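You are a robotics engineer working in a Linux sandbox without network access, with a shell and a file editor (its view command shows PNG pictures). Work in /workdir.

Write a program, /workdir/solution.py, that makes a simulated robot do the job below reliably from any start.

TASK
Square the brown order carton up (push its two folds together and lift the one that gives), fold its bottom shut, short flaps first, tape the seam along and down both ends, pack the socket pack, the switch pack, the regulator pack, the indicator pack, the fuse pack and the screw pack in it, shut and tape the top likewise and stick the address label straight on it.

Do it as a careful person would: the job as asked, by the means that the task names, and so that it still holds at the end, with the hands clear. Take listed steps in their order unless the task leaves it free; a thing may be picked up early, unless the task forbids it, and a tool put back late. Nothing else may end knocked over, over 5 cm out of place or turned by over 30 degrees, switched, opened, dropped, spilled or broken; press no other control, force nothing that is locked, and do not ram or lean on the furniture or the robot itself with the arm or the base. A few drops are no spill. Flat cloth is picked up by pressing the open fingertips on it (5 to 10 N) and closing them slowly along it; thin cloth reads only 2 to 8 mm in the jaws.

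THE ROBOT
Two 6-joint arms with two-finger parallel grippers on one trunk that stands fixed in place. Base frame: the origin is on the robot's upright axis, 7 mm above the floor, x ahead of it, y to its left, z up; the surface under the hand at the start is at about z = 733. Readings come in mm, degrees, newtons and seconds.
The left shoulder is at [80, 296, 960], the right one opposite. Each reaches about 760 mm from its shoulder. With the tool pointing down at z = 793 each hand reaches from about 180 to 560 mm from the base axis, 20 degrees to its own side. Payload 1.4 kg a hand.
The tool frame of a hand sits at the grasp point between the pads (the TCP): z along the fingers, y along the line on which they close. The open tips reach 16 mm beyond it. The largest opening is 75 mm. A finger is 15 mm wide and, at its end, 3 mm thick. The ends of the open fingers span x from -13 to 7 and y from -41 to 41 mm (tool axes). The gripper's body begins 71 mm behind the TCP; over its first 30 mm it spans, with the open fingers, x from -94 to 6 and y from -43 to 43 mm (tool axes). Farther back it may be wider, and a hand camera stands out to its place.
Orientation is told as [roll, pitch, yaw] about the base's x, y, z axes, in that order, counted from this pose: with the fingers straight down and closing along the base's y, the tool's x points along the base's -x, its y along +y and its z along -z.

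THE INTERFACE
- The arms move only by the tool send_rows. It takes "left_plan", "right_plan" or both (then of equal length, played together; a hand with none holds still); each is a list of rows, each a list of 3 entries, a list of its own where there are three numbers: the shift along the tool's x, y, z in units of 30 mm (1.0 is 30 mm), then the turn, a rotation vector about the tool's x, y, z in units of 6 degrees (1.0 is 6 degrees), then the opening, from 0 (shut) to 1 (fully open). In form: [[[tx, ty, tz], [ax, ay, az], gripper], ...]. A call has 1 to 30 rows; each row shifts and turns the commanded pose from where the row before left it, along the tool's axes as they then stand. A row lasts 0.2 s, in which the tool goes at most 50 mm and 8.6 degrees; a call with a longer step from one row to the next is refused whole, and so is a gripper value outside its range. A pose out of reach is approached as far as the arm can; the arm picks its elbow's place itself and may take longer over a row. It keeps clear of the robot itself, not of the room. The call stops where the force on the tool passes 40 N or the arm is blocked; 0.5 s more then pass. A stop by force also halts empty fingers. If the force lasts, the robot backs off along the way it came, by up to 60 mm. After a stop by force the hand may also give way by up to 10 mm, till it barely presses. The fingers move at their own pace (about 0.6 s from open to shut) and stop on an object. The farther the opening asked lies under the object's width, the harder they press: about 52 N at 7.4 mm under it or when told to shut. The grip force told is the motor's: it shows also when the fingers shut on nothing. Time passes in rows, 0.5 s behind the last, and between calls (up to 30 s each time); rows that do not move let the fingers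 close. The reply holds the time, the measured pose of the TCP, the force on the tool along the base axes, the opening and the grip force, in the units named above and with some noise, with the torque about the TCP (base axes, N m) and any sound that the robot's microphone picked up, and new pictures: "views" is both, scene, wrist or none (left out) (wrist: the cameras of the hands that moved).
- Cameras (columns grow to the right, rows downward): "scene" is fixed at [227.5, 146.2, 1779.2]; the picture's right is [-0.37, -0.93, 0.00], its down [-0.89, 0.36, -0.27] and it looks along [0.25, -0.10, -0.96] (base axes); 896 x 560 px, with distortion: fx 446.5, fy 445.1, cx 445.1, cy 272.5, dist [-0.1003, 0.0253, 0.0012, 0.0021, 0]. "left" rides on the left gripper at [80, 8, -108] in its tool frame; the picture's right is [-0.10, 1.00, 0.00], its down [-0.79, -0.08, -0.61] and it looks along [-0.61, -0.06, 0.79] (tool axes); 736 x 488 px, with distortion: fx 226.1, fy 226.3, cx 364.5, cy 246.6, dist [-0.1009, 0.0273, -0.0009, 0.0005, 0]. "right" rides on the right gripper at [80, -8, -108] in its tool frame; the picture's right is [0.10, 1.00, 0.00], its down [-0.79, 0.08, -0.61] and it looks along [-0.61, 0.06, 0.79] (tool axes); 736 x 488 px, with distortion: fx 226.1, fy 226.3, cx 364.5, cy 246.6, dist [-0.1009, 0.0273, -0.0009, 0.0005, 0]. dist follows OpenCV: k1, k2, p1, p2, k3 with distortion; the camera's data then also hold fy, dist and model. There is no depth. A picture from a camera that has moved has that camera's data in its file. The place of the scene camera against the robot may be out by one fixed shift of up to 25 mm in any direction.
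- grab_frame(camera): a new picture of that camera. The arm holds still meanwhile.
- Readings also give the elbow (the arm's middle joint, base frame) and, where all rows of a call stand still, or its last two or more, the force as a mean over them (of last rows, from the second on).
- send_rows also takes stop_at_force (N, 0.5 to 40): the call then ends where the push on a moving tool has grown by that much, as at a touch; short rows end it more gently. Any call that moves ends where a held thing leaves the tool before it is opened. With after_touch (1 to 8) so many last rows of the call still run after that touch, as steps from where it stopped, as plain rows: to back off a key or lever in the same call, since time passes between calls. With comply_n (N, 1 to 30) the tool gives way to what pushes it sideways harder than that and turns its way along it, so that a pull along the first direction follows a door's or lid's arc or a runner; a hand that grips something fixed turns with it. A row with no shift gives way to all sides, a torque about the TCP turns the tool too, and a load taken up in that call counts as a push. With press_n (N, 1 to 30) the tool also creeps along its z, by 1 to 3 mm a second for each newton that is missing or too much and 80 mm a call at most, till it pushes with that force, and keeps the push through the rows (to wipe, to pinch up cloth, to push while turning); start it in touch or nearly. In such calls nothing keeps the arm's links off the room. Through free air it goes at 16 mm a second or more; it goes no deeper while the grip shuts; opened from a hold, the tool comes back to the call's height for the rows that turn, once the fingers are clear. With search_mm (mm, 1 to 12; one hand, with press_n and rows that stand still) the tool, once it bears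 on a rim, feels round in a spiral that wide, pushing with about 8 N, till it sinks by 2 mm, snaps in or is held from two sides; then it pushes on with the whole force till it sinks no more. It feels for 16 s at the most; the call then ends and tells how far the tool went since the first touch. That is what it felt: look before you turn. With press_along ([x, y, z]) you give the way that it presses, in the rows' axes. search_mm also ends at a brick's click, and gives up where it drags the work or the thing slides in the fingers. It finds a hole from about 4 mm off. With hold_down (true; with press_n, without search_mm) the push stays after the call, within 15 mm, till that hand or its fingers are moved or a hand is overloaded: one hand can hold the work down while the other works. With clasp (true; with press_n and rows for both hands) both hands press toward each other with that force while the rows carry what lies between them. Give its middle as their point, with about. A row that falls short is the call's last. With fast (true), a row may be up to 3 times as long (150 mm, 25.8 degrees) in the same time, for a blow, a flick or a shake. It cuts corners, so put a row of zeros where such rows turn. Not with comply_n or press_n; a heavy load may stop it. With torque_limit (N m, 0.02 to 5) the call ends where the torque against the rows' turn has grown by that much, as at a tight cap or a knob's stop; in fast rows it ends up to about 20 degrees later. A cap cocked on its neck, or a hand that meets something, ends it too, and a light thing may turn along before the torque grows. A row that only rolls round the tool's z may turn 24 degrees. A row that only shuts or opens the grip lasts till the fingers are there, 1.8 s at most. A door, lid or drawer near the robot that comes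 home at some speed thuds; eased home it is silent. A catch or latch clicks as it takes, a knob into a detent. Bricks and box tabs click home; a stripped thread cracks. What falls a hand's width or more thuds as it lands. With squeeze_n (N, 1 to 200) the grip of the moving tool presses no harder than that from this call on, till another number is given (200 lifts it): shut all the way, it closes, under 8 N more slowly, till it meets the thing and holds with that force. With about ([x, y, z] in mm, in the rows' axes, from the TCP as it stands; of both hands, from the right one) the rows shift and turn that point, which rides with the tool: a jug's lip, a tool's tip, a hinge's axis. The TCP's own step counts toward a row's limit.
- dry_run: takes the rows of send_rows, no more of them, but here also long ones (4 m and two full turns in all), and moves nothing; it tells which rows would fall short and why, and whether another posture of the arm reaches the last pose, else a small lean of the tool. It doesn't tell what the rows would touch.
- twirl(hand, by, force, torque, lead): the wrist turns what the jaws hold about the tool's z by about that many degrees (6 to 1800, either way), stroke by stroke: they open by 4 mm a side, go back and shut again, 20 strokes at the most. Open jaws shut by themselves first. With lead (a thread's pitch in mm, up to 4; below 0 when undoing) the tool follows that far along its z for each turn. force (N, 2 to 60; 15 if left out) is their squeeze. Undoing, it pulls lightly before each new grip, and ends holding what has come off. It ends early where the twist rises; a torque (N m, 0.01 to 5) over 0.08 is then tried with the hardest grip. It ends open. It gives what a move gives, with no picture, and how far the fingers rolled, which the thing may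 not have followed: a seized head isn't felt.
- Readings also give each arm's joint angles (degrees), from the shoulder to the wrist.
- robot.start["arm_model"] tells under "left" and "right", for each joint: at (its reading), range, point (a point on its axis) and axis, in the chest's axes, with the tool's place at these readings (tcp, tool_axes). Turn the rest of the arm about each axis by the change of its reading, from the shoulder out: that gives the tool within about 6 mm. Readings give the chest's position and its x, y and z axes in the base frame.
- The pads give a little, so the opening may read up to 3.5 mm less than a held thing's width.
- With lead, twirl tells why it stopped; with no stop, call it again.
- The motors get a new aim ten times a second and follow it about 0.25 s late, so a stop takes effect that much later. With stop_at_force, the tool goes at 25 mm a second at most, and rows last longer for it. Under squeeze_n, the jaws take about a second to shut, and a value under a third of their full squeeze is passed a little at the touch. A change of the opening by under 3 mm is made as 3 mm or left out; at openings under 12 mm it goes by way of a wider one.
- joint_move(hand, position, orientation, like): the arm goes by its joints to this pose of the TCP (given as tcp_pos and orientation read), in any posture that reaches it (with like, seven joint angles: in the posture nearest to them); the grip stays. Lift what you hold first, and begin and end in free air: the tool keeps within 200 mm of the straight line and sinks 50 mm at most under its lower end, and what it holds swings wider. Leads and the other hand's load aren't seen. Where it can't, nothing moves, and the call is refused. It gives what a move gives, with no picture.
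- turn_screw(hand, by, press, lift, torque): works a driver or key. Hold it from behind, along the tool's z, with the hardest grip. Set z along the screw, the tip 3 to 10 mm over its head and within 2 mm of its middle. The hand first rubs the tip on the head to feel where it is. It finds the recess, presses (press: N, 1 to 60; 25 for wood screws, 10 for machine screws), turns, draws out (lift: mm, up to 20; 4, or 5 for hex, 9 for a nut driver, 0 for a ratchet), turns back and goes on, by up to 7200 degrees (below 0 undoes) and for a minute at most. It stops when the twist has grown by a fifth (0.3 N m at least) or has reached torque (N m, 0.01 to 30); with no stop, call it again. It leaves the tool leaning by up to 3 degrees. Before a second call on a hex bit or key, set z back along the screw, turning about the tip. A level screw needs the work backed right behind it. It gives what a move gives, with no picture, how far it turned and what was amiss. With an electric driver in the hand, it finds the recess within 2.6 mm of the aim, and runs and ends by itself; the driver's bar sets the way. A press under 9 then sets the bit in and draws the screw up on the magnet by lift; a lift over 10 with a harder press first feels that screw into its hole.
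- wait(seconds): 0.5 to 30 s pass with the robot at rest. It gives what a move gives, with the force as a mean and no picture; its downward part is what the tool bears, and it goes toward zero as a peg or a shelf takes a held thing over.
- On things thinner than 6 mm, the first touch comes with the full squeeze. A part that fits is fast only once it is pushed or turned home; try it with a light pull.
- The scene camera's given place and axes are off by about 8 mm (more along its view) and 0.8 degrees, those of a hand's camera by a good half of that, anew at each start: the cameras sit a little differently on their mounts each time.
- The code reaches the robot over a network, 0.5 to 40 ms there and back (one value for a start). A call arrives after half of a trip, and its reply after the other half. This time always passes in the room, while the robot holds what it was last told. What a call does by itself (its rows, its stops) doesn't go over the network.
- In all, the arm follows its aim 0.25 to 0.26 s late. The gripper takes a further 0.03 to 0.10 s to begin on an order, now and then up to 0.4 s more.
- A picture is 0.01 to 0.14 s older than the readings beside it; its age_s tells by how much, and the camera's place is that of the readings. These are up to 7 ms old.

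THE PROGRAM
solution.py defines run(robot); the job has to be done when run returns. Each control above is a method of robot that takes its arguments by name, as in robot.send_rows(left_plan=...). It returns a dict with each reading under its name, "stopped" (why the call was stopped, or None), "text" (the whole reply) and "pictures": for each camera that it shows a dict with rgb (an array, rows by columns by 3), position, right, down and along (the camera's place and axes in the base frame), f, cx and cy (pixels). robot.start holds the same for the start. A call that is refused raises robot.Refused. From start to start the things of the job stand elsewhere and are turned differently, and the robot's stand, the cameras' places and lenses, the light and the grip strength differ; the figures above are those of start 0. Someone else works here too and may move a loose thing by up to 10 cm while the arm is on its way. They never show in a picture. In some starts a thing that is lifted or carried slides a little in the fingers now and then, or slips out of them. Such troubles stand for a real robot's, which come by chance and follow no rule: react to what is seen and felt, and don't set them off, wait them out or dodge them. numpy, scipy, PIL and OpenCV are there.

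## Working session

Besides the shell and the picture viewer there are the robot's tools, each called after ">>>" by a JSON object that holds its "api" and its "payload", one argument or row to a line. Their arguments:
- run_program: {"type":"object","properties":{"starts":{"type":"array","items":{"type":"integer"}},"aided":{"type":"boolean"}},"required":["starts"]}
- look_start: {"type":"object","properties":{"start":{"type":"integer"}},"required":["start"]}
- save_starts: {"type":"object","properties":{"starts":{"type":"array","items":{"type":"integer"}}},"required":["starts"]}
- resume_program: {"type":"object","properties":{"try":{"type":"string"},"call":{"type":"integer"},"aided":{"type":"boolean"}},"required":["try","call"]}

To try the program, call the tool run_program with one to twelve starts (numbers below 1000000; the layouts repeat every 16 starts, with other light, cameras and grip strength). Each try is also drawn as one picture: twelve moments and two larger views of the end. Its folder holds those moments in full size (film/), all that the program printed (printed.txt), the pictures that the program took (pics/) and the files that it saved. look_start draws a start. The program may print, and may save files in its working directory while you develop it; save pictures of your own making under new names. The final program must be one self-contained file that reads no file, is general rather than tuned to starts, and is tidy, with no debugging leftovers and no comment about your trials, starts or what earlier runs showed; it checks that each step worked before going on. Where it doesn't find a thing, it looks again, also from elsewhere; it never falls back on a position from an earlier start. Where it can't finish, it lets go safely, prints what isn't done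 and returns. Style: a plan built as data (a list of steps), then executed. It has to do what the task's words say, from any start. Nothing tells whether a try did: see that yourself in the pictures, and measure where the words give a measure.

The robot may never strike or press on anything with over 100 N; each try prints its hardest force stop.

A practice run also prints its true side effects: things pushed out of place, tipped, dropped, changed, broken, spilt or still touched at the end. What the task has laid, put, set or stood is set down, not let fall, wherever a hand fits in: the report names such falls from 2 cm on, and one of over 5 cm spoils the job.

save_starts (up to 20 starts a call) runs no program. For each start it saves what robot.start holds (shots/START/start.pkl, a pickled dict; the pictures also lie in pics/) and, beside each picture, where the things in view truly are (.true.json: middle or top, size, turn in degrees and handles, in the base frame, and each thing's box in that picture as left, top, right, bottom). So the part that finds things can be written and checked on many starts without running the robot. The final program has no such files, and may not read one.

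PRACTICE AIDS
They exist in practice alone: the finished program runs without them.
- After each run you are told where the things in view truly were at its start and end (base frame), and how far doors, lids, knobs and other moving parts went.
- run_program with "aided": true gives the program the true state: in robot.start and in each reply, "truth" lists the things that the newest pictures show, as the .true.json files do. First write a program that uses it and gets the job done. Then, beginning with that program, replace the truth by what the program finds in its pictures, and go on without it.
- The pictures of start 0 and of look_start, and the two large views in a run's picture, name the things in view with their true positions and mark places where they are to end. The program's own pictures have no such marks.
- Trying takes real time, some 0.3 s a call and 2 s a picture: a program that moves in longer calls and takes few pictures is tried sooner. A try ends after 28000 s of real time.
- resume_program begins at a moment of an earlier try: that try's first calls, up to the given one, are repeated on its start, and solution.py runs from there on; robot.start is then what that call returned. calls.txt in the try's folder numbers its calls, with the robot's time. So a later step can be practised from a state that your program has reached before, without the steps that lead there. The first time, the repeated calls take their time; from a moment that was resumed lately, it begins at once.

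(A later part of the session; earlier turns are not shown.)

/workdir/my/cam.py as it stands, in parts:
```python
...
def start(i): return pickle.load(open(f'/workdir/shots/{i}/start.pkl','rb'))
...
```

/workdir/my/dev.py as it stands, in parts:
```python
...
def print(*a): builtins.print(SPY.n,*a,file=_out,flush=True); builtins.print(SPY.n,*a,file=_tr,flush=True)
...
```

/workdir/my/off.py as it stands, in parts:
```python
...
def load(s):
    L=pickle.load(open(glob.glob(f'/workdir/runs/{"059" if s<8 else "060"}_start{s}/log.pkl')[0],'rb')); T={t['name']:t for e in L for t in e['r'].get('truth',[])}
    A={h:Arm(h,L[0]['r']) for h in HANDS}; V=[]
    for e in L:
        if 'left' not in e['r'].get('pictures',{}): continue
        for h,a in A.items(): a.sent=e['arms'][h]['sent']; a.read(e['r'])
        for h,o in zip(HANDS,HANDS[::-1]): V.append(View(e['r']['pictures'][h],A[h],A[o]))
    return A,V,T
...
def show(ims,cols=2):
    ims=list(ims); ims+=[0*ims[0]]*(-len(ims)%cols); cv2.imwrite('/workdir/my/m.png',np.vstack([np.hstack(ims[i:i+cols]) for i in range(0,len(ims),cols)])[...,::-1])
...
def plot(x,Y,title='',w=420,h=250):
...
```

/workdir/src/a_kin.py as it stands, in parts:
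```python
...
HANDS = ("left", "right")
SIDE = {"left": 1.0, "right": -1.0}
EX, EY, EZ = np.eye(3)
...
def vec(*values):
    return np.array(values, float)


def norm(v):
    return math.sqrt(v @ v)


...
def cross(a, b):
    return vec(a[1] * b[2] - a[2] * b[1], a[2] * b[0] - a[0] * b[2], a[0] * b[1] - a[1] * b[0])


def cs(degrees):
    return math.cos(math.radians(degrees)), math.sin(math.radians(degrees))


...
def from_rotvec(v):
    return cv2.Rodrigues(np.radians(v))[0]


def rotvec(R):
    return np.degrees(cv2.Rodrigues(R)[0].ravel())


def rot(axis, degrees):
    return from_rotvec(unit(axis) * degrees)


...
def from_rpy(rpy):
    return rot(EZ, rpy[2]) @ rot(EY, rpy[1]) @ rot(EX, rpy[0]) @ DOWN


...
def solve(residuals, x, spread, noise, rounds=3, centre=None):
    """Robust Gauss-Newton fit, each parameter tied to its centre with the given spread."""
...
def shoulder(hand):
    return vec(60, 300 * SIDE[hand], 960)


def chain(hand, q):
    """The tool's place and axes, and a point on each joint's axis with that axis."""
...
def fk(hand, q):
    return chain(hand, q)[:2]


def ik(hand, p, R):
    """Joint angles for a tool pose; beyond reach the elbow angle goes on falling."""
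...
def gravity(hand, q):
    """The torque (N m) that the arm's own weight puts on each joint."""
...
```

```bash
cd /workdir/my; cat > t5.py <<'E'
from off import *
import off
from scipy.optimize import least_squares
np.set_printoptions(precision=1,suppress=True,linewidth=220,formatter={'float':lambda v:'%.1f'%v})
TERMS=dict(off=(6,10),sag=(4,1),foot=(3,30),lean=(2,3),cs=(3,6),ct=(3,.5),gain=(6,.1),L=(4,20),s3=(2,10),s2=(2,10),s4=(2,10),flex=(6,.5),bl=(4,2))
def model(h,d,P):
    g=lambda k:P.get(k,np.zeros(TERMS[k][0])); q=d['q']; G=gravity(h,q)
    qq=q+g('off')+vec(0,*g('sag'),0)*G+g('gain')*(q-vec(0,20,90,30,90,0))+g('flex')*d['lag']+vec(0,*g('bl'),0)*np.tanh(G*10)
    for j in (2,3,4): qq[j-1]+=g('s%d'%j)@vec(*cs(q[j-1]))
    p,R=fk(h,qq); foot=shoulder(h); lean=from_rotvec(vec(*g('lean'),0)); p=foot+g('foot')+lean@(p-foot); R=lean@R
    return p+R@(d['seat'][0]+g('cs')),R@from_rotvec(g('ct'))@d['seat'][1]
def fit(h,E,keys,model=model):
    cut=np.cumsum([TERMS[k][0] for k in keys]); sp=np.concatenate([[TERMS[k][1]]*TERMS[k][0] for k in keys])
    def err(x):
        P=dict(zip(keys,np.split(x,cut[:-1]))); return np.array([[*(d['cam'][0]-p),*rotvec(d['cam'][1]@R.T)] for d in E for p,R in [model(h,d,P)]])
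    x=least_squares(lambda x:np.concatenate([(err(x)/(1.5,1.5,1.5,.25,.25,.25)).ravel(),x/sp]),0*sp,loss='soft_l1',x_scale=sp).x
    return dict(zip(keys,np.split(x,cut[:-1]))),err(x)
if __name__=='__main__':
  for s in (5,0,3):
    D,C,trims,g=pickle.load(open(f'/tmp/fit{s}.pkl','rb'))
    for h in HANDS:
        E=[d for d in D if d['h']==h and d['sc']>110]; print(s,h,len(E),g)
        for keys in ('off sag foot lean cs ct','off sag foot lean cs ct gain','off sag foot lean cs ct bl flex'):
            P,e=fit(h,E,keys.split()); print('  rms',np.sqrt((e**2).mean(0)),'max',abs(e[:,:3]).max().round(),*[f'{k}{v*(100 if k=="gain" else 1)}' for k,v in P.items()])
E
time python3 t5.py
```

```text
5 left 34 [7.0 11.4 1.2 2.5]
  rms [1.1 1.6 1.1 0.1 0.2 0.2] max 4.0 off[0.7 1.4 -0.9 1.9 2.3 -1.2] sag[0.0 0.1 0.3 0.3] foot[6.3 -2.7 -1.9] lean[-0.0 -1.4] cs[-4.5 0.9 10.7] ct[0.0 -0.1 -0.0]
  rms [1.1 1.5 1.1 0.1 0.2 0.2] max 4.0 off[0.8 1.8 -1.0 1.7 2.2 -1.1] sag[-0.0 0.2 0.5 0.0] foot[5.7 -2.4 -1.5] lean[-0.0 -1.4] cs[-4.5 0.9 10.5] ct[-0.0 -0.1 -0.0] gain[-0.4 0.3 0.2 0.4 -0.4 0.0]
  rms [1.1 1.5 1.1 0.1 0.2 0.1] max 4.0 off[0.7 1.5 -0.6 1.8 2.2 -1.2] sag[0.0 0.1 0.1 0.1] foot[6.2 -2.7 -1.9] lean[-0.0 -1.5] cs[-4.3 0.8 10.3] ct[-0.0 -0.1 -0.0] bl[0.1 -0.0 0.2 0.1] flex[-0.5 -0.0 0.1 0.1 0.0 0.0]
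5 right 36 [7.0 11.4 1.2 2.5]
  rms [6.5 2.3 2.6 0.2 0.4 0.2] max 13.0 off[-0.3 -2.8 3.6 -9.0 -0.6 0.7] sag[0.3 -0.1 0.9 0.4] foot[-18.4 0.7 3.4] lean[-0.1 -0.7] cs[4.6 2.5 -10.2] ct[0.1 -0.3 -0.0]
  rms [6.5 2.4 2.4 0.2 0.3 0.2] max 13.0 off[-0.1 3.0 1.3 -9.9 -0.6 0.8] sag[-0.4 0.4 1.1 0.2] foot[-19.6 -0.2 6.8] lean[-0.1 -0.7] cs[4.6 2.6 -10.0] ct[0.1 -0.3 -0.0] gain[-0.4 8.1 0.7 1.1 -0.3 0.0]
  rms [5.6 2.3 2.8 0.2 0.4 0.2] max 12.0 off[-0.1 -2.9 2.6 -8.9 -0.6 0.7] sag[0.3 0.1 1.6 0.5] foot[-17.0 1.5 1.7] lean[-0.0 -0.8] cs[4.8 2.0 -11.5] ct[0.1 -0.3 -0.0] bl[-0.1 0.1 -0.4 0.1] flex[-0.6 0.4 0.6 0.6 0.0 -0.1]
0 left 39 [5.3 6.2 0.7 2.7]
  rms [1.7 2.6 1.2 0.2 0.2 0.1] max 10.0 off[-0.3 0.3 -0.2 0.5 -1.6 -2.4] sag[0.0 0.1 0.4 -0.1] foot[2.6 0.6 -2.1] lean[0.1 -0.7] cs[0.6 2.8 -1.0] ct[-0.4 0.4 -0.0]
  rms [1.6 2.5 1.1 0.2 0.2 0.2] max 10.0 off[-0.4 0.0 -0.5 0.7 -1.6 -2.5] sag[0.1 0.1 0.3 0.5] foot[1.8 0.2 -2.2] lean[0.1 -0.7] cs[0.5 2.7 -1.4] ct[-0.4 0.4 -0.0] gain[-0.5 -0.7 0.1 -0.1 0.4 0.0]
  rms [1.6 2.5 1.1 0.3 0.2 0.1] max 10.0 off[-0.3 0.4 -0.2 0.6 -1.6 -2.4] sag[0.0 0.0 0.3 -0.0] foot[2.3 0.3 -2.3] lean[0.1 -0.7] cs[0.7 2.7 -1.3] ct[-0.4 0.4 -0.0] bl[0.0 -0.0 0.1 0.1] flex[-0.4 -0.0 -0.0 -0.0 0.1 -0.1]
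0 right 40 [5.3 6.2 0.7 2.7]
  rms [3.3 1.9 1.7 0.2 0.2 0.3] max 9.0 off[-0.9 -1.1 1.0 -4.4 -2.0 1.8] sag[0.1 -0.0 0.5 0.8] foot[-14.0 -1.9 -1.1] lean[0.1 -0.6] cs[-6.2 2.0 1.6] ct[-0.1 0.2 -0.0]
  rms [3.5 1.8 1.3 0.2 0.2 0.3] max 10.0 off[-0.8 1.9 0.4 -4.7 -2.0 1.7] sag[-0.3 0.2 0.4 0.7] foot[-14.4 -1.5 0.0] lean[0.1 -0.6] cs[-6.2 2.1 0.8] ct[-0.1 0.2 -0.0] gain[-0.6 3.7 -0.8 -0.4 -0.1 -0.0]
  rms [3.4 1.7 1.6 0.2 0.2 0.3] max 10.0 off[-0.9 -0.9 1.0 -4.5 -2.1 1.7] sag[0.1 -0.0 0.4 1.0] foot[-14.4 -1.7 -0.8] lean[0.1 -0.6] cs[-6.1 2.2 1.3] ct[-0.1 0.2 -0.0] bl[-0.0 0.0 0.2 -0.0] flex[-0.3 0.0 0.1 0.1 0.1 0.0]
3 left 38 [-7.4 1.6 -0.1 3.6]
  rms [1.6 1.4 1.8 0.2 0.2 0.2] max 9.0 off[-0.4 0.5 0.1 1.5 -1.2 -1.5] sag[0.0 0.0 0.4 0.5] foot[8.3 1.1 2.0] lean[-0.1 -0.7] cs[-5.3 0.3 -0.7] ct[-0.3 -0.3 -0.0]
  rms [1.5 1.4 1.7 0.2 0.2 0.2] max 9.0 off[-0.3 1.8 0.1 1.0 -1.2 -1.4] sag[-0.1 0.1 0.6 -0.6] foot[8.1 1.6 2.9] lean[-0.1 -0.9] cs[-5.2 0.3 -1.0] ct[-0.3 -0.3 -0.0] gain[-0.4 1.5 -0.1 0.4 -1.1 0.0]
  rms [1.6 1.3 1.7 0.2 0.2 0.2] max 9.0 off[-0.4 0.7 0.2 1.4 -1.2 -1.5] sag[0.0 0.0 0.2 0.1] foot[8.0 1.0 2.1] lean[-0.1 -0.8] cs[-5.2 0.2 -1.0] ct[-0.3 -0.3 -0.0] bl[0.0 0.0 0.2 0.1] flex[-0.4 -0.0 0.0 0.1 -0.0 0.0]
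3 right 38 [-7.4 1.6 -0.1 3.6]
  rms [1.6 1.3 1.3 0.1 0.2 0.2] max 4.0 off[-0.2 0.2 -0.6 1.6 -1.3 2.6] sag[0.0 0.1 0.3 0.9] foot[5.3 -4.9 -2.2] lean[-0.1 -0.4] cs[-0.7 0.8 -4.8] ct[-0.1 -0.1 -0.0]
  rms [1.6 1.3 1.2 0.2 0.2 0.1] max 4.0 off[-0.2 1.1 -0.9 1.5 -1.3 2.7] sag[-0.1 0.1 0.4 0.7] foot[4.7 -5.0 -1.8] lean[-0.1 -0.5] cs[-0.7 0.7 -5.0] ct[-0.1 -0.1 -0.0] gain[-0.4 1.1 -0.0 0.2 -0.3 0.0]
  rms [1.6 1.1 1.2 0.1 0.2 0.1] max 4.0 off[-0.2 0.2 -0.5 1.6 -1.2 2.6] sag[0.0 0.1 0.2 0.5] foot[5.1 -4.8 -2.1] lean[-0.1 -0.4] cs[-0.7 0.9 -4.8] ct[-0.1 -0.1 -0.0] bl[0.0 -0.0 0.1 0.2] flex[-0.3 -0.0 0.0 0.0 0.1 -0.0]
real	0m34.686s
user	0m34.762s
sys	0m0.068s
```

```bash
cd /workdir/my; cat > t6.py <<'E'
from t5 import *
np.set_printoptions(formatter={'float':lambda v:'%5.0f'%v})
D,C,trims,g=pickle.load(open(f'/tmp/fit5.pkl','rb')); h='right'
E=[d for d in D if d['h']==h and d['sc']>110]
P=dict(off=vec(-.3,0,0,-7.9,-.6,.7),sag=vec(.04,.05,.4,.5),lean=vec(-.1,-.7),cs=vec(4.6,2.5,-10),ct=vec(.1,-.3,0))
for d in sorted(E,key=lambda d:d['q'][2]):
    p,R=model(h,d,P); e=d['cam'][0]-p; print(d['n'],d['q'],d['told'][0],e,e@rot(EZ,-SIDE[h]*d['q'][0]),10*rotvec(d['cam'][1]@R.T))
E
python3 t6.py
```

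```text
45 [   11    69    26    86    53    57] [  515   -77   912] [   -6     1   -12] [   -5     2   -12] [   -4    22    -2]
77 [    7    61    30    81    40   -77] [  560  -136   929] [  -10     4   -16] [   -9     6   -16] [   -1    21    -0]
73 [   14    56    30    84    49   -59] [  520  -104   962] [  -11    -1   -13] [  -11     1   -13] [   -1    18    -2]
41 [   15    63    33    76    49   -66] [  540   -92   884] [  -12     5   -14] [  -11     8   -14] [   -2    19     2]
65 [   14    69    33    80    44    -0] [  485   -72   869] [  -10     1    -8] [  -10     3    -8] [   -5    23    -2]
81 [    7    62    38    83    42    91] [  537   -90   947] [  -11    -3   -13] [  -11    -2   -13] [    3    18    -2]
33 [    5    61    40    73    39   -71] [  559  -152   887] [  -16     2   -11] [  -15     3   -11] [   -0    17    -1]
57 [    7    67    41    83    30    91] [  527   -74   927] [  -15    -3   -10] [  -15    -1   -10] [    1    12    -2]
69 [    4    63    43    72    37    19] [  518  -123   909] [  -14     3    -7] [  -14     4    -7] [   -1    18     3]
61 [   17    52    45    73    40   -31] [  483   -58   944] [  -16    -2    -9] [  -16     3    -9] [   -1    15    -0]
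53 [   14    61    46    82    51   -15] [  452  -100   874] [  -14     2    -7] [  -13     5    -7] [   -4    19     3]
49 [   16    48    49    84    54   -72] [  474  -114   932] [  -17     2   -10] [  -16     6   -10] [   -4    18     3]
37 [    9    57    50    73    40   -38] [  497  -120   883] [  -19     1    -7] [  -18     4    -7] [   -3    16    -0]
67 [    6    53    51    76    41    52] [  499  -108   963] [  -15     2    -7] [  -14     3    -7] [   -0    19     3]
47 [   20    16    65    80    80   -25] [  401  -163  1069] [  -28    -3    -3] [  -27     7    -3] [   -1     9    -0]
35 [  -19    21    69    85    45  -108] [  458  -348  1050] [  -28     2    -3] [  -27    -7    -3] [    3    10     3]
27 [   40     9    70    79   119  -101] [  421  -150  1144] [  -23    -1    -3] [  -18    14    -3] [   -5    11    -2]
79 [    0    25    71    76    55    -6] [  425  -205  1019] [  -29    -0    -1] [  -29    -0    -1] [   -2    12     3]
51 [   21    18    74    64    74   -57] [  458  -141  1034] [  -27    -3    -5] [  -27     6    -5] [    0    10     0]
59 [   15    38    75    48    56    15] [  476   -84   920] [  -27    -0    -1] [  -27     7    -1] [   -6    11    -3]
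71 [    5    33    76    61    38    67] [  469  -110  1012] [  -25     0    -3] [  -25     2    -3] [   -1    13    -0]
15 [  -19    40    78    67    26   -78] [  489  -314   914] [  -29     4    -1] [  -29    -6    -1] [    3     8     5]
39 [   15    12    80    71    58   -48] [  395  -145  1042] [  -28    -3    -4] [  -28     4    -4] [   -1    10     1]
31 [    3    38    81    56    46    88] [  492  -132   941] [  -26    -1    -6] [  -26     1    -6] [    1    12     1]
13 [   21    30    83    39    51    13] [  444   -32   952] [  -30    -0     0] [  -28    11     0] [   -6     9    -2]
21 [   23    30    87    55    52  -107] [  438   -62   904] [  -32    -1    -4] [  -30    12    -4] [   -6     9    -1]
43 [   -9    27    88    80    38    25] [  386  -206  1002] [  -29     1    -1] [  -29    -4    -1] [   -0     9     5]
63 [   -1    17    88    77    31   -27] [  364  -174  1030] [  -30     0     1] [  -30    -0     1] [   -1    12     5]
75 [    1    26    95    61    33    47] [  398  -139   987] [  -28    -0    -0] [  -28     0    -0] [   -0    13     5]
55 [    4    21    97    66    41   -93] [  401  -182   929] [  -30     3    -1] [  -30     5    -1] [   -3    12     5]
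7 [    4    30   101    -7    24    90] [  510  -100  1020] [  -32     4     4] [  -32     7     4] [   -2     8     1]
5 [   52   -17   136    17   110    49] [  284   -54   949] [  -30    -4    -3] [  -21    21    -3] [   -5     4    -2]
23 [   44   -16   137    47   115  -110] [  311  -212   938] [  -25    -6    -3] [  -22    14    -3] [   -4    10    -1]
19 [  -23     9   137   -21    48   -63] [  477  -386   904] [  -24     3    -3] [  -23    -7    -3] [    6     6     1]
17 [  -34   -12   142    -5    22   -67] [  407  -367   992] [  -22     3    -2] [  -20   -10    -2] [    8     9     4]
3 [   12    14   147   -34    43    58] [  354   -86   887] [  -32    -4     5] [  -32     3     5] [   -5    10    -1]
```

```bash
cd /workdir/my; cat > t6.py <<'E'
from t5 import *
np.set_printoptions(formatter={'float':lambda v:'%5.1f'%v})
D,C,trims,g=pickle.load(open(f'/tmp/fit5.pkl','rb')); h='right'
E=[d for d in D if d['h']==h and d['sc']>110]
P,e=fit(h,[d for d in E if d['q'][2]>60],'off sag foot lean cs ct'.split()); print(P,e.std(0))
lean=from_rotvec(vec(*P['lean'],0)); f=shoulder(h)
for d in sorted(E,key=lambda d:d['q'][2]):
    p,R=model(h,d,P); e=d['cam'][0]-p
    def tcp(p,R): R=R@d['seat'][1].T@from_rotvec(P['ct']).T; return f+lean.T@(p-R@(d['seat'][0]+P['cs'])-f),lean.T@R
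    a=ik(h,*tcp(*d['cam'])); b=ik(h,*tcp(p,R))
    print(d['n'],d['q'][1:4].round(),e@rot(EZ,-SIDE[h]*d['q'][0]),(a-d['q'])[:4],(b-d['q'])[:4],'' if d['J'] is None else (np.delete(d['J'],2)-ik(h,*d['told']))[1:4],d['lag'][1:4])
E
python3 t6.py
```

```text
{'off': array([  0.1,  -0.1,   1.2,  -7.9,  -0.5,   1.0]), 'sag': array([  0.0,   0.0,   0.3,   0.6]), 'foot': array([-26.3,  -4.9,   5.2]), 'lean': array([ -0.0,  -0.7]), 'cs': array([  4.6,   2.3,  -4.9]), 'ct': array([  0.1,  -0.4,  -0.0])} [  1.9   1.6   1.4   0.2   0.2   0.2]
45 [ 69.0  26.0  86.0] [ 21.8  -4.0 -10.2] [ -0.4  -3.1   9.8 -11.7] [  0.1 -12.8  25.7 -19.0] [ -0.4   0.7  -0.5] [  0.1   1.4  -1.3]
77 [ 61.0  30.0  81.0] [ 19.6   0.4 -13.2] [ -0.1  -2.4   8.4 -11.2] [ -0.1 -11.4  22.1 -16.6] [  0.2  -0.4   0.4] [  0.3   0.5  -0.3]
73 [ 56.0  30.0  84.0] [ 17.0  -6.3 -11.2] [ -0.6  -4.0  11.0 -12.1] [  0.2 -11.3  21.4 -16.3] [ -0.0  -0.0  -0.1] [  1.1  -1.1   0.7]
41 [ 63.0  33.0  76.0] [ 18.2  -0.4 -11.5] [  0.2  -2.8   9.0 -11.5] [  0.3 -10.9  21.5 -16.8] [  0.1  -0.3   0.2] [  0.6  -0.2  -0.1]
65 [ 69.0  33.0  80.0] [ 19.2  -4.8  -8.5] [ -0.4  -2.1   7.7 -10.4] [  0.2 -10.9  22.3 -17.6] [ -0.1   0.1  -0.0] [  1.2  -1.3   0.2]
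81 [ 62.0  38.0  83.0] [ 15.7  -7.2 -10.7] [ -0.9  -4.2  11.7 -12.5] [ -0.2  -9.8  19.3 -15.4] [ -0.1   0.2  -0.2] [  1.6  -1.8   1.0]
33 [ 61.0  40.0  73.0] [ 14.3  -1.3  -8.9] [ -0.4  -3.6   9.8 -11.5] [ -0.2  -9.2  18.2 -14.7] [ -0.1   0.2  -0.2] [  0.2   0.6  -0.6]
57 [ 67.0  41.0  83.0] [ 12.0  -6.9  -8.4] [ -0.8  -4.8  12.5 -13.2] [ -0.1  -9.1  18.6 -15.3] [ -0.1   0.1  -0.1] [  1.0  -0.5  -0.0]
69 [ 63.0  43.0  72.0] [ 14.4   0.3  -7.5] [ -0.2  -3.3   9.4 -11.0] [ -0.3  -8.7  17.4 -14.4] [  0.0   0.0  -0.0] [  1.1  -1.4   0.6]
61 [ 52.0  45.0  73.0] [ 12.6  -6.2  -8.6] [ -0.5  -4.0  10.2 -11.6] [  0.4  -8.6  16.2 -14.0] [  0.1  -0.2   0.1] [  0.8  -0.7   0.5]
53 [ 61.0  46.0  82.0] [ 16.4  -2.1  -7.1] [  0.0  -2.4   7.6 -10.4] [  0.3  -8.6  17.1 -14.8] [ -0.0   0.1  -0.1] [  1.4  -1.7   0.9]
49 [ 48.0  49.0  84.0] [ 13.4  -1.9  -7.2] [  0.1  -3.4   8.4 -10.4] [  0.4  -8.1  14.8 -13.1] [ -0.1   0.1  -0.0] [  1.8  -2.2   0.6]
37 [ 57.0  50.0  73.0] [ 11.8  -1.3  -6.1] [ -0.2  -3.8   9.6 -11.4] [ -0.0  -7.9  15.5 -13.6] [  0.1  -0.2   0.2] [  1.1  -1.3  -0.3]
67 [ 53.0  51.0  76.0] [ 13.2  -0.8  -6.2] [ -0.3  -3.4   8.9 -10.4] [ -0.2  -7.7  14.7 -12.8] [ -0.0   0.0   0.1] [ -0.5  -0.9   0.4]
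47 [ 16.0  65.0  80.0] [ -1.5  -0.6  -0.5] [  0.7  -6.1   8.1  -8.2] [  0.8  -5.7   7.5  -8.1] [  0.0   0.0   0.0] [ -0.5   0.0   0.7]
35 [ 21.0  69.0  85.0] [ -2.6   0.5   0.7] [ -2.1  -5.1   7.0  -6.0] [ -2.1  -4.4   6.1  -5.8] [ -0.1   0.2  -0.1] [ -1.1   1.0  -0.4]
27 [  9.0  70.0  79.0] [  2.5   1.4   0.2] [  2.8  -3.1   3.3  -4.4] [  2.5  -4.1   4.7  -5.5]  [  0.5  -0.7   0.3]
79 [ 25.0  71.0  76.0] [ -1.4  -0.3   0.4] [ -0.6  -6.0   8.7  -8.2] [ -0.7  -5.8   8.5  -8.4] [  0.1  -0.1   0.0] [ -0.5  -0.2   1.1]
51 [ 18.0  74.0  64.0] [ -1.0  -1.7  -1.4] [  0.4  -6.0   8.3  -8.6] [  0.8  -5.8   7.8  -8.2] [  0.1  -0.1   0.1] [  0.2  -0.8   0.5]
59 [ 38.0  75.0  48.0] [  2.0  -0.6   0.4] [  0.2  -5.6   9.7 -10.1] [  0.3  -6.1  10.5 -10.6] [ -0.1   0.1  -0.0] [ -0.7   0.1  -0.3]
71 [ 33.0  76.0  61.0] [  2.3  -1.2  -1.9] [ -0.5  -5.3   9.3  -9.4] [ -0.3  -5.9   9.5  -9.3] [  0.1  -0.1   0.1] [ -0.4  -0.2   0.2]
15 [ 40.0  78.0  67.0] [ -0.2   0.8  -0.4] [ -1.7  -4.3   7.8  -6.0] [ -1.8  -4.0   7.4  -5.9]  [  0.2  -0.2   0.3]
39 [ 12.0  80.0  71.0] [ -0.4  -2.2  -1.1] [  0.0  -5.7   7.2  -7.7] [  0.4  -5.6   6.9  -7.7] [  0.1   0.0   0.0] [ -0.7   0.4   0.3]
31 [ 38.0  81.0  56.0] [  2.1  -2.0  -3.5] [ -0.7  -4.9   9.6 -10.3] [ -0.4  -5.6   9.8  -9.8] [ -0.1   0.1  -0.0] [  0.8   0.1  -0.1]
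13 [ 30.0  83.0  39.0] [ -0.5   0.3   1.1] [  0.8  -6.0   9.2  -9.7] [  0.7  -5.8   9.2  -9.9]  [  0.6  -0.8  -0.5]
21 [ 30.0  87.0  55.0] [ -0.5   0.2   0.3] [  1.0  -5.9   9.3 -10.6] [  0.9  -5.7   9.1 -10.2]  [  0.7  -0.6   0.2]
43 [ 27.0  88.0  80.0] [ -0.7  -0.4  -1.0] [ -1.3  -4.9   7.7  -7.3] [ -1.4  -4.9   7.6  -7.3] [ -0.1   0.1  -0.1] [ -0.5  -0.1   0.6]
63 [ 17.0  88.0  77.0] [ -0.7  -0.8   0.5] [ -0.9  -5.2   6.7  -5.8] [ -0.9  -5.2   6.8  -6.5] [ -0.0  -0.1   0.0] [ -0.7  -0.2   1.4]
75 [ 26.0  95.0  61.0] [  0.5  -1.5  -0.6] [ -0.8  -4.7   7.4  -7.0] [ -0.7  -5.2   7.8  -7.8] [ -0.0  -0.0   0.1] [ -0.9   0.4  -0.2]
55 [ 21.0  97.0  66.0] [  1.8   2.2   1.0] [ -0.1  -5.1   7.0  -7.6] [ -0.5  -5.4   7.6  -7.9] [  0.0  -0.1   0.2] [ -0.8   0.4  -0.2]
7 [ 30.0 101.0  -7.0] [ -4.5   2.6   2.3] [ -0.0  -6.4   9.4  -8.7] [ -0.4  -5.3   8.5  -8.6]  [  0.7  -0.2  -1.2]
5 [-17.0 136.0  17.0] [ -0.7   3.5  -0.4] [  5.5  -5.2   3.2  -2.7] [  4.6  -5.1   3.1  -3.0]  [  0.1  -0.7   0.5]
23 [-16.0 137.0  47.0] [  1.1  -0.2   1.0] [  4.5  -5.1   2.7  -1.7] [  4.5  -5.4   3.4  -2.3]  [  0.2   0.3   1.0]
19 [  9.0 137.0 -21.0] [  1.4   2.0  -1.0] [ -2.5  -4.8   5.5  -5.9] [ -2.9  -5.3   5.4  -4.7]  [  0.5  -0.9  -0.8]
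17 [-12.0 142.0  -5.0] [  2.1   2.4   0.4] [ -4.0  -4.5   1.4   3.1] [ -4.5  -5.0   1.7   3.8]  [ -0.7   0.5  -0.2]
3 [ 14.0 147.0 -34.0] [ -2.7  -3.6   3.3] [ -0.6  -7.6   7.4  -5.3] [  0.2  -5.8   7.2  -7.6]  [  0.5   0.2  -0.3]
```

```bash
cd /workdir/my; cat > t6.py <<'E'
from t5 import *
np.set_printoptions(formatter={'float':lambda v:'%5.1f'%v})
ims=[]
for s,h in ((5,'right'),(0,'right'),(5,'left'),(3,'left'),(3,'right'),(0,'left')):
  D,C,trims,g=pickle.load(open(f'/tmp/fit{s}.pkl','rb'))
  E=[d for d in D if d['h']==h and d['sc']>110]
  P,e=fit(h,[d for d in E if d['q'][2]>62],'off sag foot lean cs ct'.split()); print(s,h,*P.values(),e.std(0))
  Y=np.array([d['cam'][0]-model(h,d,P)[0] for d in E]); Q=np.array([d['q'] for d in E])
  ims+=[plot(Q[:,2],Y,f'{s}{h} vs q3',360,190),plot(Q[:,1],Y,'vs q2',360,190),plot([d['n'] for d in E],Y,'vs n',360,190),plot(Q[:,2],[d['lag'][1:4] for d in E],'lag vs q3',360,190)]
show(ims,4)
E
python3 t6.py
```

```text
5 right [  0.1  -0.1   1.2  -7.9  -0.5   1.0] [  0.0   0.0   0.3   0.6] [-26.3  -4.9   5.2] [ -0.0  -0.7] [  4.6   2.3  -4.9] [  0.1  -0.4  -0.0] [  1.9   1.6   1.4   0.2   0.2   0.2]
0 right [ -0.7  -0.1   0.0  -4.5  -1.7   1.8] [ -0.0   0.1   0.4   0.2] [-17.2  -3.5   1.4] [  0.3  -0.3] [ -6.5   2.2   3.4] [ -0.1   0.2  -0.0] [  1.7   1.9   1.3   0.2   0.2   0.2]
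5 left [  0.7   1.1  -0.4   1.6   2.3  -1.2] [  0.0   0.2   0.3   0.4] [  7.8  -2.9  -1.1] [ -0.1  -1.4] [ -4.6   0.8  10.4] [  0.0  -0.1  -0.0] [  0.8   1.5   1.1   0.1   0.2   0.1]
3 left [ -0.4   0.8   0.1   1.5  -1.2  -1.5] [  0.0  -0.0   0.4   0.4] [  7.7   1.0   1.5] [  0.0  -0.7] [ -5.2   0.4  -0.7] [ -0.3  -0.3  -0.0] [  1.8   1.3   2.1   0.2   0.2   0.2]
3 right [ -0.3   0.1  -0.6   1.5  -1.3   2.5] [  0.0   0.1   0.4   0.7] [  5.0  -4.7  -1.2] [ -0.1  -0.2] [ -0.7   1.4  -4.6] [ -0.1  -0.1  -0.0] [  1.7   1.2   1.1   0.1   0.2   0.1]
0 left [ -0.4   0.3   0.0   0.3  -1.6  -2.5] [  0.0   0.1   0.4  -0.1] [  3.2   0.2  -1.0] [  0.0  -0.7] [  0.4   2.5  -1.1] [ -0.4   0.4  -0.0] [  1.9   2.3   0.9   0.2   0.2   0.1]
```

View /workdir/my/m.png

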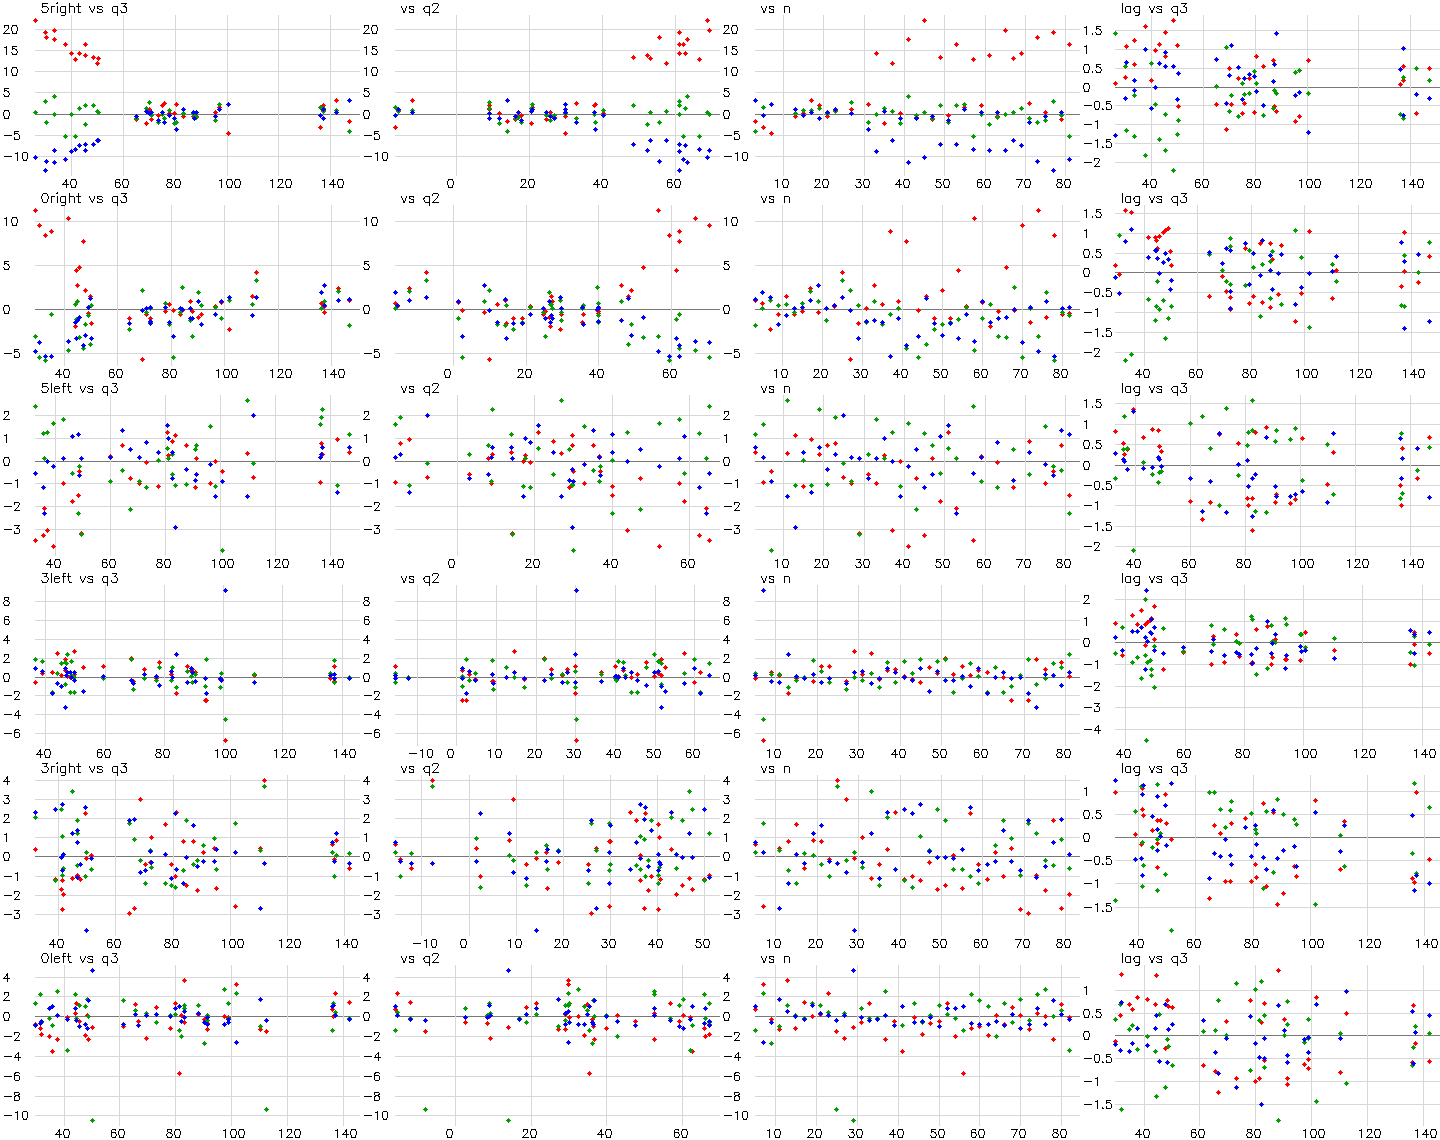

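```bash
cd /workdir/my; cat > t6.py <<'E'
from t5 import *
TERMS.update(lim=(1,10),lam=(2,3),tw=(3,2))
def jac(h,q):
    p,R,pts,ax=chain(h,q); return np.vstack([np.cross(ax,p-pts).T*math.pi/180,ax.T])
def mk(kind):
  def m(h,d,P):
    g=lambda k:P.get(k,np.zeros(TERMS[k][0])); q=d['q']; G=gravity(h,q)
    d0=g('off')+vec(0,*g('sag'),0)*G; qq=q+d0; p,R=fk(h,qq); foot=shoulder(h); lean=from_rotvec(vec(*g('lean'),0)); L=9+g('lim')[0]
    p1,R1=foot+g('foot')+lean@(p-foot),lean@R; tw=vec(*(p1-p),*g('lean'),0)
    if kind[0]=='x': c=ik(h,p1,R1)-qq
    if kind[0]=='1': c=np.linalg.solve(jac(h,qq),tw)
    if kind[0]=='t':
        c=np.zeros(6)
        for _ in range(3): c=np.linalg.solve(jac(h,qq+c),tw); c=c*min(1,L/abs(c).max())
    if kind[0]=='d':
        w=vec(1,1,1,*[5*math.exp(g('lam')[1])]*3); J=jac(h,qq)*w[:,None]; c=J.T@np.linalg.solve(J@J.T+math.exp(g('lam')[0])*np.eye(6),tw*w)
    if kind[1]=='m': c=c*min(1,L/(abs(c).max()+1e-9))
    if kind[1]=='n': c=c*min(1,1.2*L/(norm(c)+1e-9))
    if kind[1]=='c': c=np.clip(c,-L,L)
    if kind[1]=='M': c=(c+d0)*min(1,L/(abs(c+d0).max()+1e-9))-d0
    if kind[1]=='N': c=(c+d0)*min(1,1.5*L/(norm(c+d0)+1e-9))-d0
    p,R=fk(h,qq+c)
    return p+R@(d['seat'][0]+g('cs')),R@from_rotvec(g('ct'))@d['seat'][1]
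  return m
if __name__=='__main__':
 for s,h in ((int(sys.argv[1]),'right'),):
  D,C,trims,g=pickle.load(open(f'/tmp/fit{s}.pkl','rb'))
  E=[d for d in D if d['h']==h and d['sc']>110]
  for kind in 'xm 1m 1n tm xc 1M 1N d-'.split():
    P,e=fit(h,E,'off sag foot lean cs ct'.split()+['lam' if kind[0]=='d' else 'lim'],mk(kind)); print(s,kind,np.sqrt((e**2).mean(0)),*P.values())
E
(OMP_NUM_THREADS=1 timeout 400 python3 t6.py 5 >/tmp/a 2>&1 & OMP_NUM_THREADS=1 timeout 400 python3 t6.py 0 >/tmp/b 2>&1; wait); cat /tmp/a /tmp/b
```

```text
/workdir/my/t6.py:14: RuntimeWarning: divide by zero encountered in scalar divide
  for _ in range(3): c=np.linalg.solve(jac(h,qq+c),tw); c=c*min(1,L/abs(c).max())
5 xm [1.6 2.1 1.4 0.2 0.2 0.3] [-0.3 -0.2 1.6 -8.1 -0.8 0.7] [0.1 -0.0 0.4 1.0] [-26.9 -3.0 5.8] [-0.1 -1.1] [4.5 2.0 -5.5] [0.1 -0.3 -0.0] [-1.2]
5 1m [1.6 2.1 1.3 0.2 0.2 0.3] [-0.2 0.4 1.2 -8.0 -0.8 0.9] [0.0 0.0 0.2 1.0] [-27.1 -3.6 7.3] [-0.2 -1.0] [4.7 2.0 -6.3] [0.1 -0.3 -0.0] [-0.8]
5 1n [1.5 2.1 1.4 0.2 0.2 0.3] [-0.2 0.5 1.0 -7.9 -0.8 0.9] [0.1 0.0 0.3 1.0] [-27.4 -3.2 6.6] [-0.1 -1.0] [4.4 2.0 -6.4] [0.1 -0.3 -0.0] [0.4]
5 tm [1.7 2.1 1.4 0.2 0.2 0.3] [-0.3 -0.9 2.2 -8.1 -0.7 0.7] [0.1 -0.0 0.4 0.8] [-25.6 -2.7 4.2] [-0.0 -0.9] [4.6 2.0 -5.5] [0.1 -0.3 -0.0] [-1.7]
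5 xc [7.0 2.4 2.5 0.2 0.4 0.2] [-0.2 -2.2 3.8 -9.8 -0.5 0.8] [0.2 -0.0 0.6 0.2] [-19.2 -2.7 10.3] [-0.1 -0.8] [4.1 2.1 -5.5] [0.1 -0.3 -0.0] [8.1]
5 1M [6.4 3.2 2.7 0.3 0.4 0.2] [-0.2 -3.7 5.6 -10.5 -0.5 0.7] [0.3 -0.1 1.0 0.3] [-11.8 2.5 7.8] [-0.1 -0.6] [4.4 2.7 -12.1] [0.1 -0.3 -0.0] [9.9]
5 1N [6.4 3.2 2.7 0.3 0.4 0.2] [-0.2 -3.7 5.6 -10.5 -0.5 0.7] [0.3 -0.1 1.0 0.3] [-11.8 2.5 7.7] [-0.1 -0.6] [4.4 2.7 -12.1] [0.1 -0.3 -0.0] [8.7]
5 d- [2.0 2.5 3.8 0.2 0.4 0.3] [-0.3 -0.5 0.1 -8.4 -0.7 0.7] [0.2 0.1 0.7 0.4] [-37.5 -4.1 9.6] [-0.2 -0.6] [4.9 1.8 -3.7] [0.1 -0.3 -0.0] [0.7 3.1]
/workdir/my/t6.py:14: RuntimeWarning: divide by zero encountered in scalar divide
  for _ in range(3): c=np.linalg.solve(jac(h,qq+c),tw); c=c*min(1,L/abs(c).max())
0 xm [1.7 2.2 1.5 0.2 0.2 0.3] [-0.9 -0.3 0.3 -4.4 -2.0 1.7] [0.1 0.1 0.4 0.9] [-16.3 -2.3 0.5] [0.2 -0.7] [-6.1 2.1 2.7] [-0.1 0.2 -0.0] [-0.7]
0 1m [1.6 2.1 1.5 0.2 0.2 0.3] [-0.9 -0.0 0.1 -4.2 -2.0 1.7] [0.0 0.1 0.4 0.9] [-16.5 -1.8 0.2] [0.2 -0.7] [-6.3 2.0 2.0] [-0.1 0.2 -0.0] [-0.1]
0 1n [1.7 2.0 1.5 0.2 0.2 0.3] [-0.9 -0.1 0.1 -4.3 -2.0 1.7] [0.0 0.1 0.4 0.9] [-16.4 -1.7 0.5] [0.2 -0.7] [-6.3 2.1 2.0] [-0.1 0.2 -0.0] [0.4]
0 tm [1.8 2.3 1.5 0.2 0.2 0.3] [-0.9 -0.5 0.6 -4.4 -2.0 1.7] [0.1 0.1 0.4 0.9] [-15.8 -2.4 0.1] [0.2 -0.7] [-6.0 2.1 3.0] [-0.1 0.2 -0.0] [-1.2]
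0 xc [3.2 1.9 1.9 0.2 0.3 0.3] [-0.8 -1.4 1.0 -4.5 -1.8 1.8] [0.1 0.1 0.4 0.2] [-13.0 -1.5 -1.8] [0.1 -0.5] [-6.3 2.0 0.4] [-0.1 0.1 -0.0] [4.7]
0 1M [4.1 1.9 1.7 0.2 0.2 0.3] [-0.9 -1.4 1.5 -4.6 -2.0 1.7] [0.1 -0.0 0.5 0.7] [-12.4 -1.3 -1.0] [0.1 -0.6] [-6.3 2.2 0.8] [-0.1 0.2 0.1] [8.5]
0 1N [4.1 1.9 1.7 0.2 0.2 0.3] [-0.9 -1.4 1.5 -4.6 -2.0 1.7] [0.1 -0.0 0.5 0.7] [-12.5 -1.3 -1.0] [0.1 -0.6] [-6.3 2.2 0.8] [-0.1 0.2 0.1] [6.5]
0 d- [2.0 1.9 2.1 0.2 0.2 0.3] [-0.9 -0.5 -0.0 -4.2 -2.0 1.8] [0.1 0.0 0.5 0.7] [-18.3 -3.1 -0.6] [0.1 -0.6] [-6.0 2.0 2.9] [-0.1 0.2 -0.0] [-0.6 2.7]
```

```bash
cd /workdir/my; cat > t7.py <<'E'
from t6 import *
for s in map(int,sys.argv[1:]):
  D,C,trims,g=pickle.load(open(f'/tmp/fit{s}.pkl','rb')); Rg=rot(EZ,g[2]); c=vec(450,100,0)
  for d in D: d['cam']=(Rg.T@(d['cam'][0]-c-vec(g[0],g[1],g[3]))+c,Rg.T@d['cam'][1])
  st=pickle.load(open(f'/workdir/shots/{s}/start.pkl','rb')); print(st['chest position'],st['chest axes'])
  for h in HANDS:
   E=[d for d in D if d['h']==h and d['sc']>110]
   for keys in ('off sag foot lean cs ct lim','off sag foot cs ct lim'):
    P,e=fit(h,E,keys.split(),mk('1m')); q0=ik(h,vec(*st[h+'_tcp_pos']),from_rpy(st[h+'_orientation']))
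    print(s,h,np.sqrt((e**2).mean(0)),*P.values(),'home err',fk(h,q0+P['off'])[0]-fk(h,q0)[0],q0[0].round())
E
(OMP_NUM_THREADS=1 timeout 400 python3 t7.py 5 3 >/tmp/a 2>&1 & OMP_NUM_THREADS=1 timeout 400 python3 t7.py 0 >/tmp/b 2>&1; wait); cat /tmp/a /tmp/b
```

```text
[-0.1, -0.1, 960.1] [[1.0, 0.0, 0.0], [0.0, 1.0, 0.0], [0.0, 0.0, 1.0]]
5 left [1.1 1.6 1.1 0.1 0.2 0.2] [1.9 1.4 -0.8 1.9 2.3 -1.2] [0.0 0.1 0.3 0.3] [3.7 -5.8 -4.5] [-0.0 -1.3] [-4.4 0.9 10.6] [0.0 -0.1 -0.0] [0.0] home err [-3.8 -2.7 -1.6] -7.0
5 left [1.1 1.7 1.1 0.3 0.2 0.2] [2.0 0.3 -1.3 2.0 2.6 -1.2] [-0.0 0.2 0.3 -0.8] [3.4 -6.2 -4.8] [-4.5 0.9 9.7] [-0.1 -0.2 -0.0] [0.0] home err [-1.9 -1.7 5.3] -7.0
5 right [2.9 2.2 1.6 0.2 0.2 0.3] [-1.4 0.8 0.6 -7.7 -0.9 0.9] [0.1 -0.0 0.4 1.1] [-43.2 -5.0 4.5] [-0.2 -1.2] [4.3 2.5 -7.8] [0.1 -0.3 -0.0] [10.1] home err [25.4 19.5 -9.0] 50.0
5 right [3.1 2.1 2.3 0.2 0.3 0.3] [-1.4 -0.4 0.1 -7.7 -0.4 0.6] [0.1 0.0 0.5 0.3] [-44.3 -4.1 6.2] [4.3 2.8 -7.9] [0.1 -0.3 -0.0] [10.5] home err [28.0 19.7 1.4] 50.0
[-0.0, -0.1, 959.8] [[1.0, 0.0002, 0.0], [-0.0002, 1.0, 0.0], [0.0, 0.0, 1.0]]
3 left [1.9 1.5 1.9 0.2 0.2 0.2] [-0.5 0.4 0.4 1.4 -1.1 -1.5] [0.0 0.0 0.5 0.5] [16.5 -1.5 -1.9] [-0.1 -0.7] [-5.5 0.2 -2.0] [-0.3 -0.3 -0.0] [7.0] home err [-7.7 1.1 -1.7] 10.0
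3 left [2.0 1.5 2.0 0.2 0.2 0.2] [-0.5 0.1 0.1 1.4 -1.0 -1.5] [0.0 0.0 0.4 -0.2] [16.1 -1.7 -1.9] [-5.5 0.2 -2.5] [-0.3 -0.3 -0.0] [6.6] home err [-6.7 1.4 0.5] 10.0
3 right [1.6 1.3 1.3 0.2 0.2 0.2] [-0.2 0.2 -0.6 1.6 -1.3 2.6] [0.0 0.1 0.3 1.0] [13.4 -6.5 -5.6] [-0.2 -0.4] [-0.7 0.8 -5.1] [-0.1 -0.1 -0.0] [0.6] home err [-4.9 1.8 2.9] 36.0
3 right [1.6 1.3 1.3 0.2 0.2 0.2] [-0.2 0.0 -1.2 1.7 -1.0 2.5] [-0.0 0.2 0.3 0.8] [12.9 -5.8 -5.1] [-0.9 0.8 -5.1] [-0.1 -0.2 -0.0] [0.1] home err [-2.5 2.4 6.1] 36.0
[0.1, -0.0, 959.9] [[1.0, 0.0003, 0.0], [-0.0003, 1.0, 0.0], [0.0, 0.0, 1.0]]
0 left [1.7 2.6 1.2 0.2 0.2 0.1] [0.4 0.3 -0.2 0.5 -1.6 -2.4] [0.0 0.1 0.4 -0.1] [-0.2 -0.6 -4.7] [0.1 -0.7] [0.6 2.8 -1.0] [-0.4 0.4 -0.0] [0.0] home err [-2.8 -4.1 -0.1] 13.0
0 left [1.7 2.6 1.1 0.3 0.3 0.2] [0.3 -0.1 -0.8 0.6 -1.3 -2.5] [-0.0 0.2 0.4 -0.7] [-0.6 -1.4 -4.6] [0.4 2.7 -1.4] [-0.5 0.4 -0.0] [0.0] home err [-0.5 -3.6 4.1] 13.0
0 right [1.6 2.0 1.5 0.2 0.2 0.3] [-1.6 0.2 -0.1 -4.3 -2.0 1.8] [0.0 0.1 0.4 0.9] [-27.0 -2.6 -1.7] [0.2 -0.8] [-6.4 2.3 1.4] [-0.1 0.2 -0.0] [6.7] home err [16.4 11.9 -1.6] 43.0
0 right [1.8 2.1 1.7 0.2 0.2 0.3] [-1.7 -0.6 -0.2 -4.4 -1.9 1.7] [0.1 0.1 0.4 0.5] [-27.4 -2.5 -1.2] [-6.3 2.3 1.2] [-0.1 0.2 -0.0] [6.8] home err [16.7 11.8 3.0] 43.0
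```

```bash
cd /workdir/my; cat > t7.py <<'E'
from t6 import *
TERMS['free']=(3,20)
def mf(kind):
    m=mk(kind)
    def f(h,d,P): p,R=m(h,d,P); return p+P.get('free',0),R
    return f
for s in map(int,sys.argv[1:]):
  D,C,trims,g=pickle.load(open(f'/tmp/fit{s}.pkl','rb')); Rg=rot(EZ,g[2]); c=vec(450,100,0)
  for d in D: d['cam']=(Rg.T@(d['cam'][0]-c-vec(g[0],g[1],g[3]))+c,Rg.T@d['cam'][1])
  for h in HANDS[1:]:
   E=[d for d in D if d['h']==h and d['sc']>110]
   for kind in 'xm xn 1m'.split():
    for keys in ('off sag foot lean cs ct lim','off sag foot lean cs ct lim free'):
     P,e=fit(h,E,keys.split(),mf(kind))
     print(s,kind,'%.2f'%((e/(1.5,1.5,1.5,.25,.25,.25))**2).mean(),np.sqrt((e**2).mean(0)),*P.values())
E
(OMP_NUM_THREADS=1 timeout 400 python3 t7.py 5 >/tmp/a 2>&1 & OMP_NUM_THREADS=1 timeout 400 python3 t7.py 0 >/tmp/b 2>&1; wait); cat /tmp/a /tmp/b
```

```text
5 xm 1.57 [2.7 2.4 1.6 0.2 0.2 0.3] [-1.5 -0.1 1.7 -8.4 -0.9 0.7] [0.1 -0.0 0.5 1.1] [-43.5 -6.1 5.5] [-0.1 -1.2] [4.5 2.6 -4.3] [0.1 -0.3 -0.0] [8.1]
5 xm 0.99 [1.6 2.0 1.3 0.2 0.2 0.3] [-1.4 -0.1 1.5 -8.1 -0.8 0.9] [0.1 0.0 0.4 0.9] [-27.0 0.0 6.5] [-0.1 -1.1] [4.5 1.9 -4.7] [0.1 -0.3 -0.0] [-1.3] [-16.0 -6.3 -2.7]
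5 xn 1.53 [2.6 2.3 1.7 0.2 0.2 0.3] [-1.6 -0.2 1.7 -8.3 -0.9 0.6] [0.2 -0.0 0.5 1.2] [-43.1 -5.4 4.7] [-0.0 -1.2] [4.4 2.6 -4.8] [0.1 -0.3 -0.0] [9.2]
5 xn 1.02 [1.6 2.0 1.4 0.2 0.2 0.2] [-1.4 -0.1 1.4 -8.3 -0.7 0.9] [0.1 0.0 0.4 0.8] [-28.8 0.2 6.0] [-0.1 -1.1] [4.3 2.0 -5.1] [0.1 -0.3 -0.0] [0.5] [-14.5 -6.4 -2.0]
5 1m 1.63 [2.9 2.2 1.6 0.2 0.2 0.3] [-1.4 0.8 0.6 -7.7 -0.9 0.9] [0.1 -0.0 0.4 1.1] [-43.2 -5.0 4.5] [-0.2 -1.2] [4.3 2.5 -7.8] [0.1 -0.3 -0.0] [10.1]
5 1m 0.96 [1.5 2.0 1.3 0.2 0.2 0.3] [-1.3 0.4 1.0 -7.8 -0.8 1.0] [0.0 0.0 0.2 0.9] [-26.0 -1.2 8.2] [-0.2 -1.0] [4.6 1.8 -5.9] [0.1 -0.3 -0.0] [-1.4] [-16.8 -5.1 -4.4]
0 xm 1.23 [1.8 2.3 1.5 0.2 0.2 0.3] [-1.6 -0.3 0.4 -4.4 -2.0 1.7] [0.1 0.1 0.5 0.9] [-26.9 -3.6 -2.1] [0.2 -0.8] [-6.0 2.3 2.8] [-0.1 0.2 -0.0] [5.9]
0 xm 0.96 [1.5 1.8 1.4 0.2 0.2 0.3] [-1.5 -0.3 0.2 -4.3 -1.9 1.9] [0.0 0.1 0.4 0.7] [-17.5 8.8 3.4] [0.2 -0.7] [-6.3 1.9 3.3] [-0.1 0.2 -0.0] [-1.3] [-9.3 -12.8 -6.1]
0 xn 1.23 [1.8 2.3 1.5 0.2 0.2 0.3] [-1.6 -0.3 0.4 -4.4 -2.0 1.7] [0.1 0.1 0.5 0.9] [-26.9 -3.6 -2.1] [0.2 -0.8] [-6.0 2.4 2.8] [-0.1 0.2 -0.0] [6.6]
0 xn 0.96 [1.5 1.8 1.4 0.2 0.2 0.3] [-1.5 -0.3 0.2 -4.3 -1.9 1.9] [0.0 0.1 0.4 0.7] [-18.6 9.7 3.7] [0.2 -0.7] [-6.3 1.9 3.3] [-0.1 0.2 -0.0] [0.3] [-8.2 -13.7 -6.4]
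0 1m 1.08 [1.6 2.0 1.5 0.2 0.2 0.3] [-1.6 0.2 -0.1 -4.3 -2.0 1.8] [0.0 0.1 0.4 0.9] [-27.0 -2.6 -1.7] [0.2 -0.8] [-6.4 2.3 1.4] [-0.1 0.2 -0.0] [6.7]
0 1m 0.90 [1.4 1.7 1.3 0.2 0.2 0.3] [-1.5 0.2 0.0 -4.3 -1.9 1.9] [0.0 0.1 0.4 0.8] [-20.8 6.6 0.3] [0.2 -0.8] [-6.5 2.1 2.9] [-0.1 0.2 -0.0] [2.0] [-6.3 -10.2 -2.2]
```

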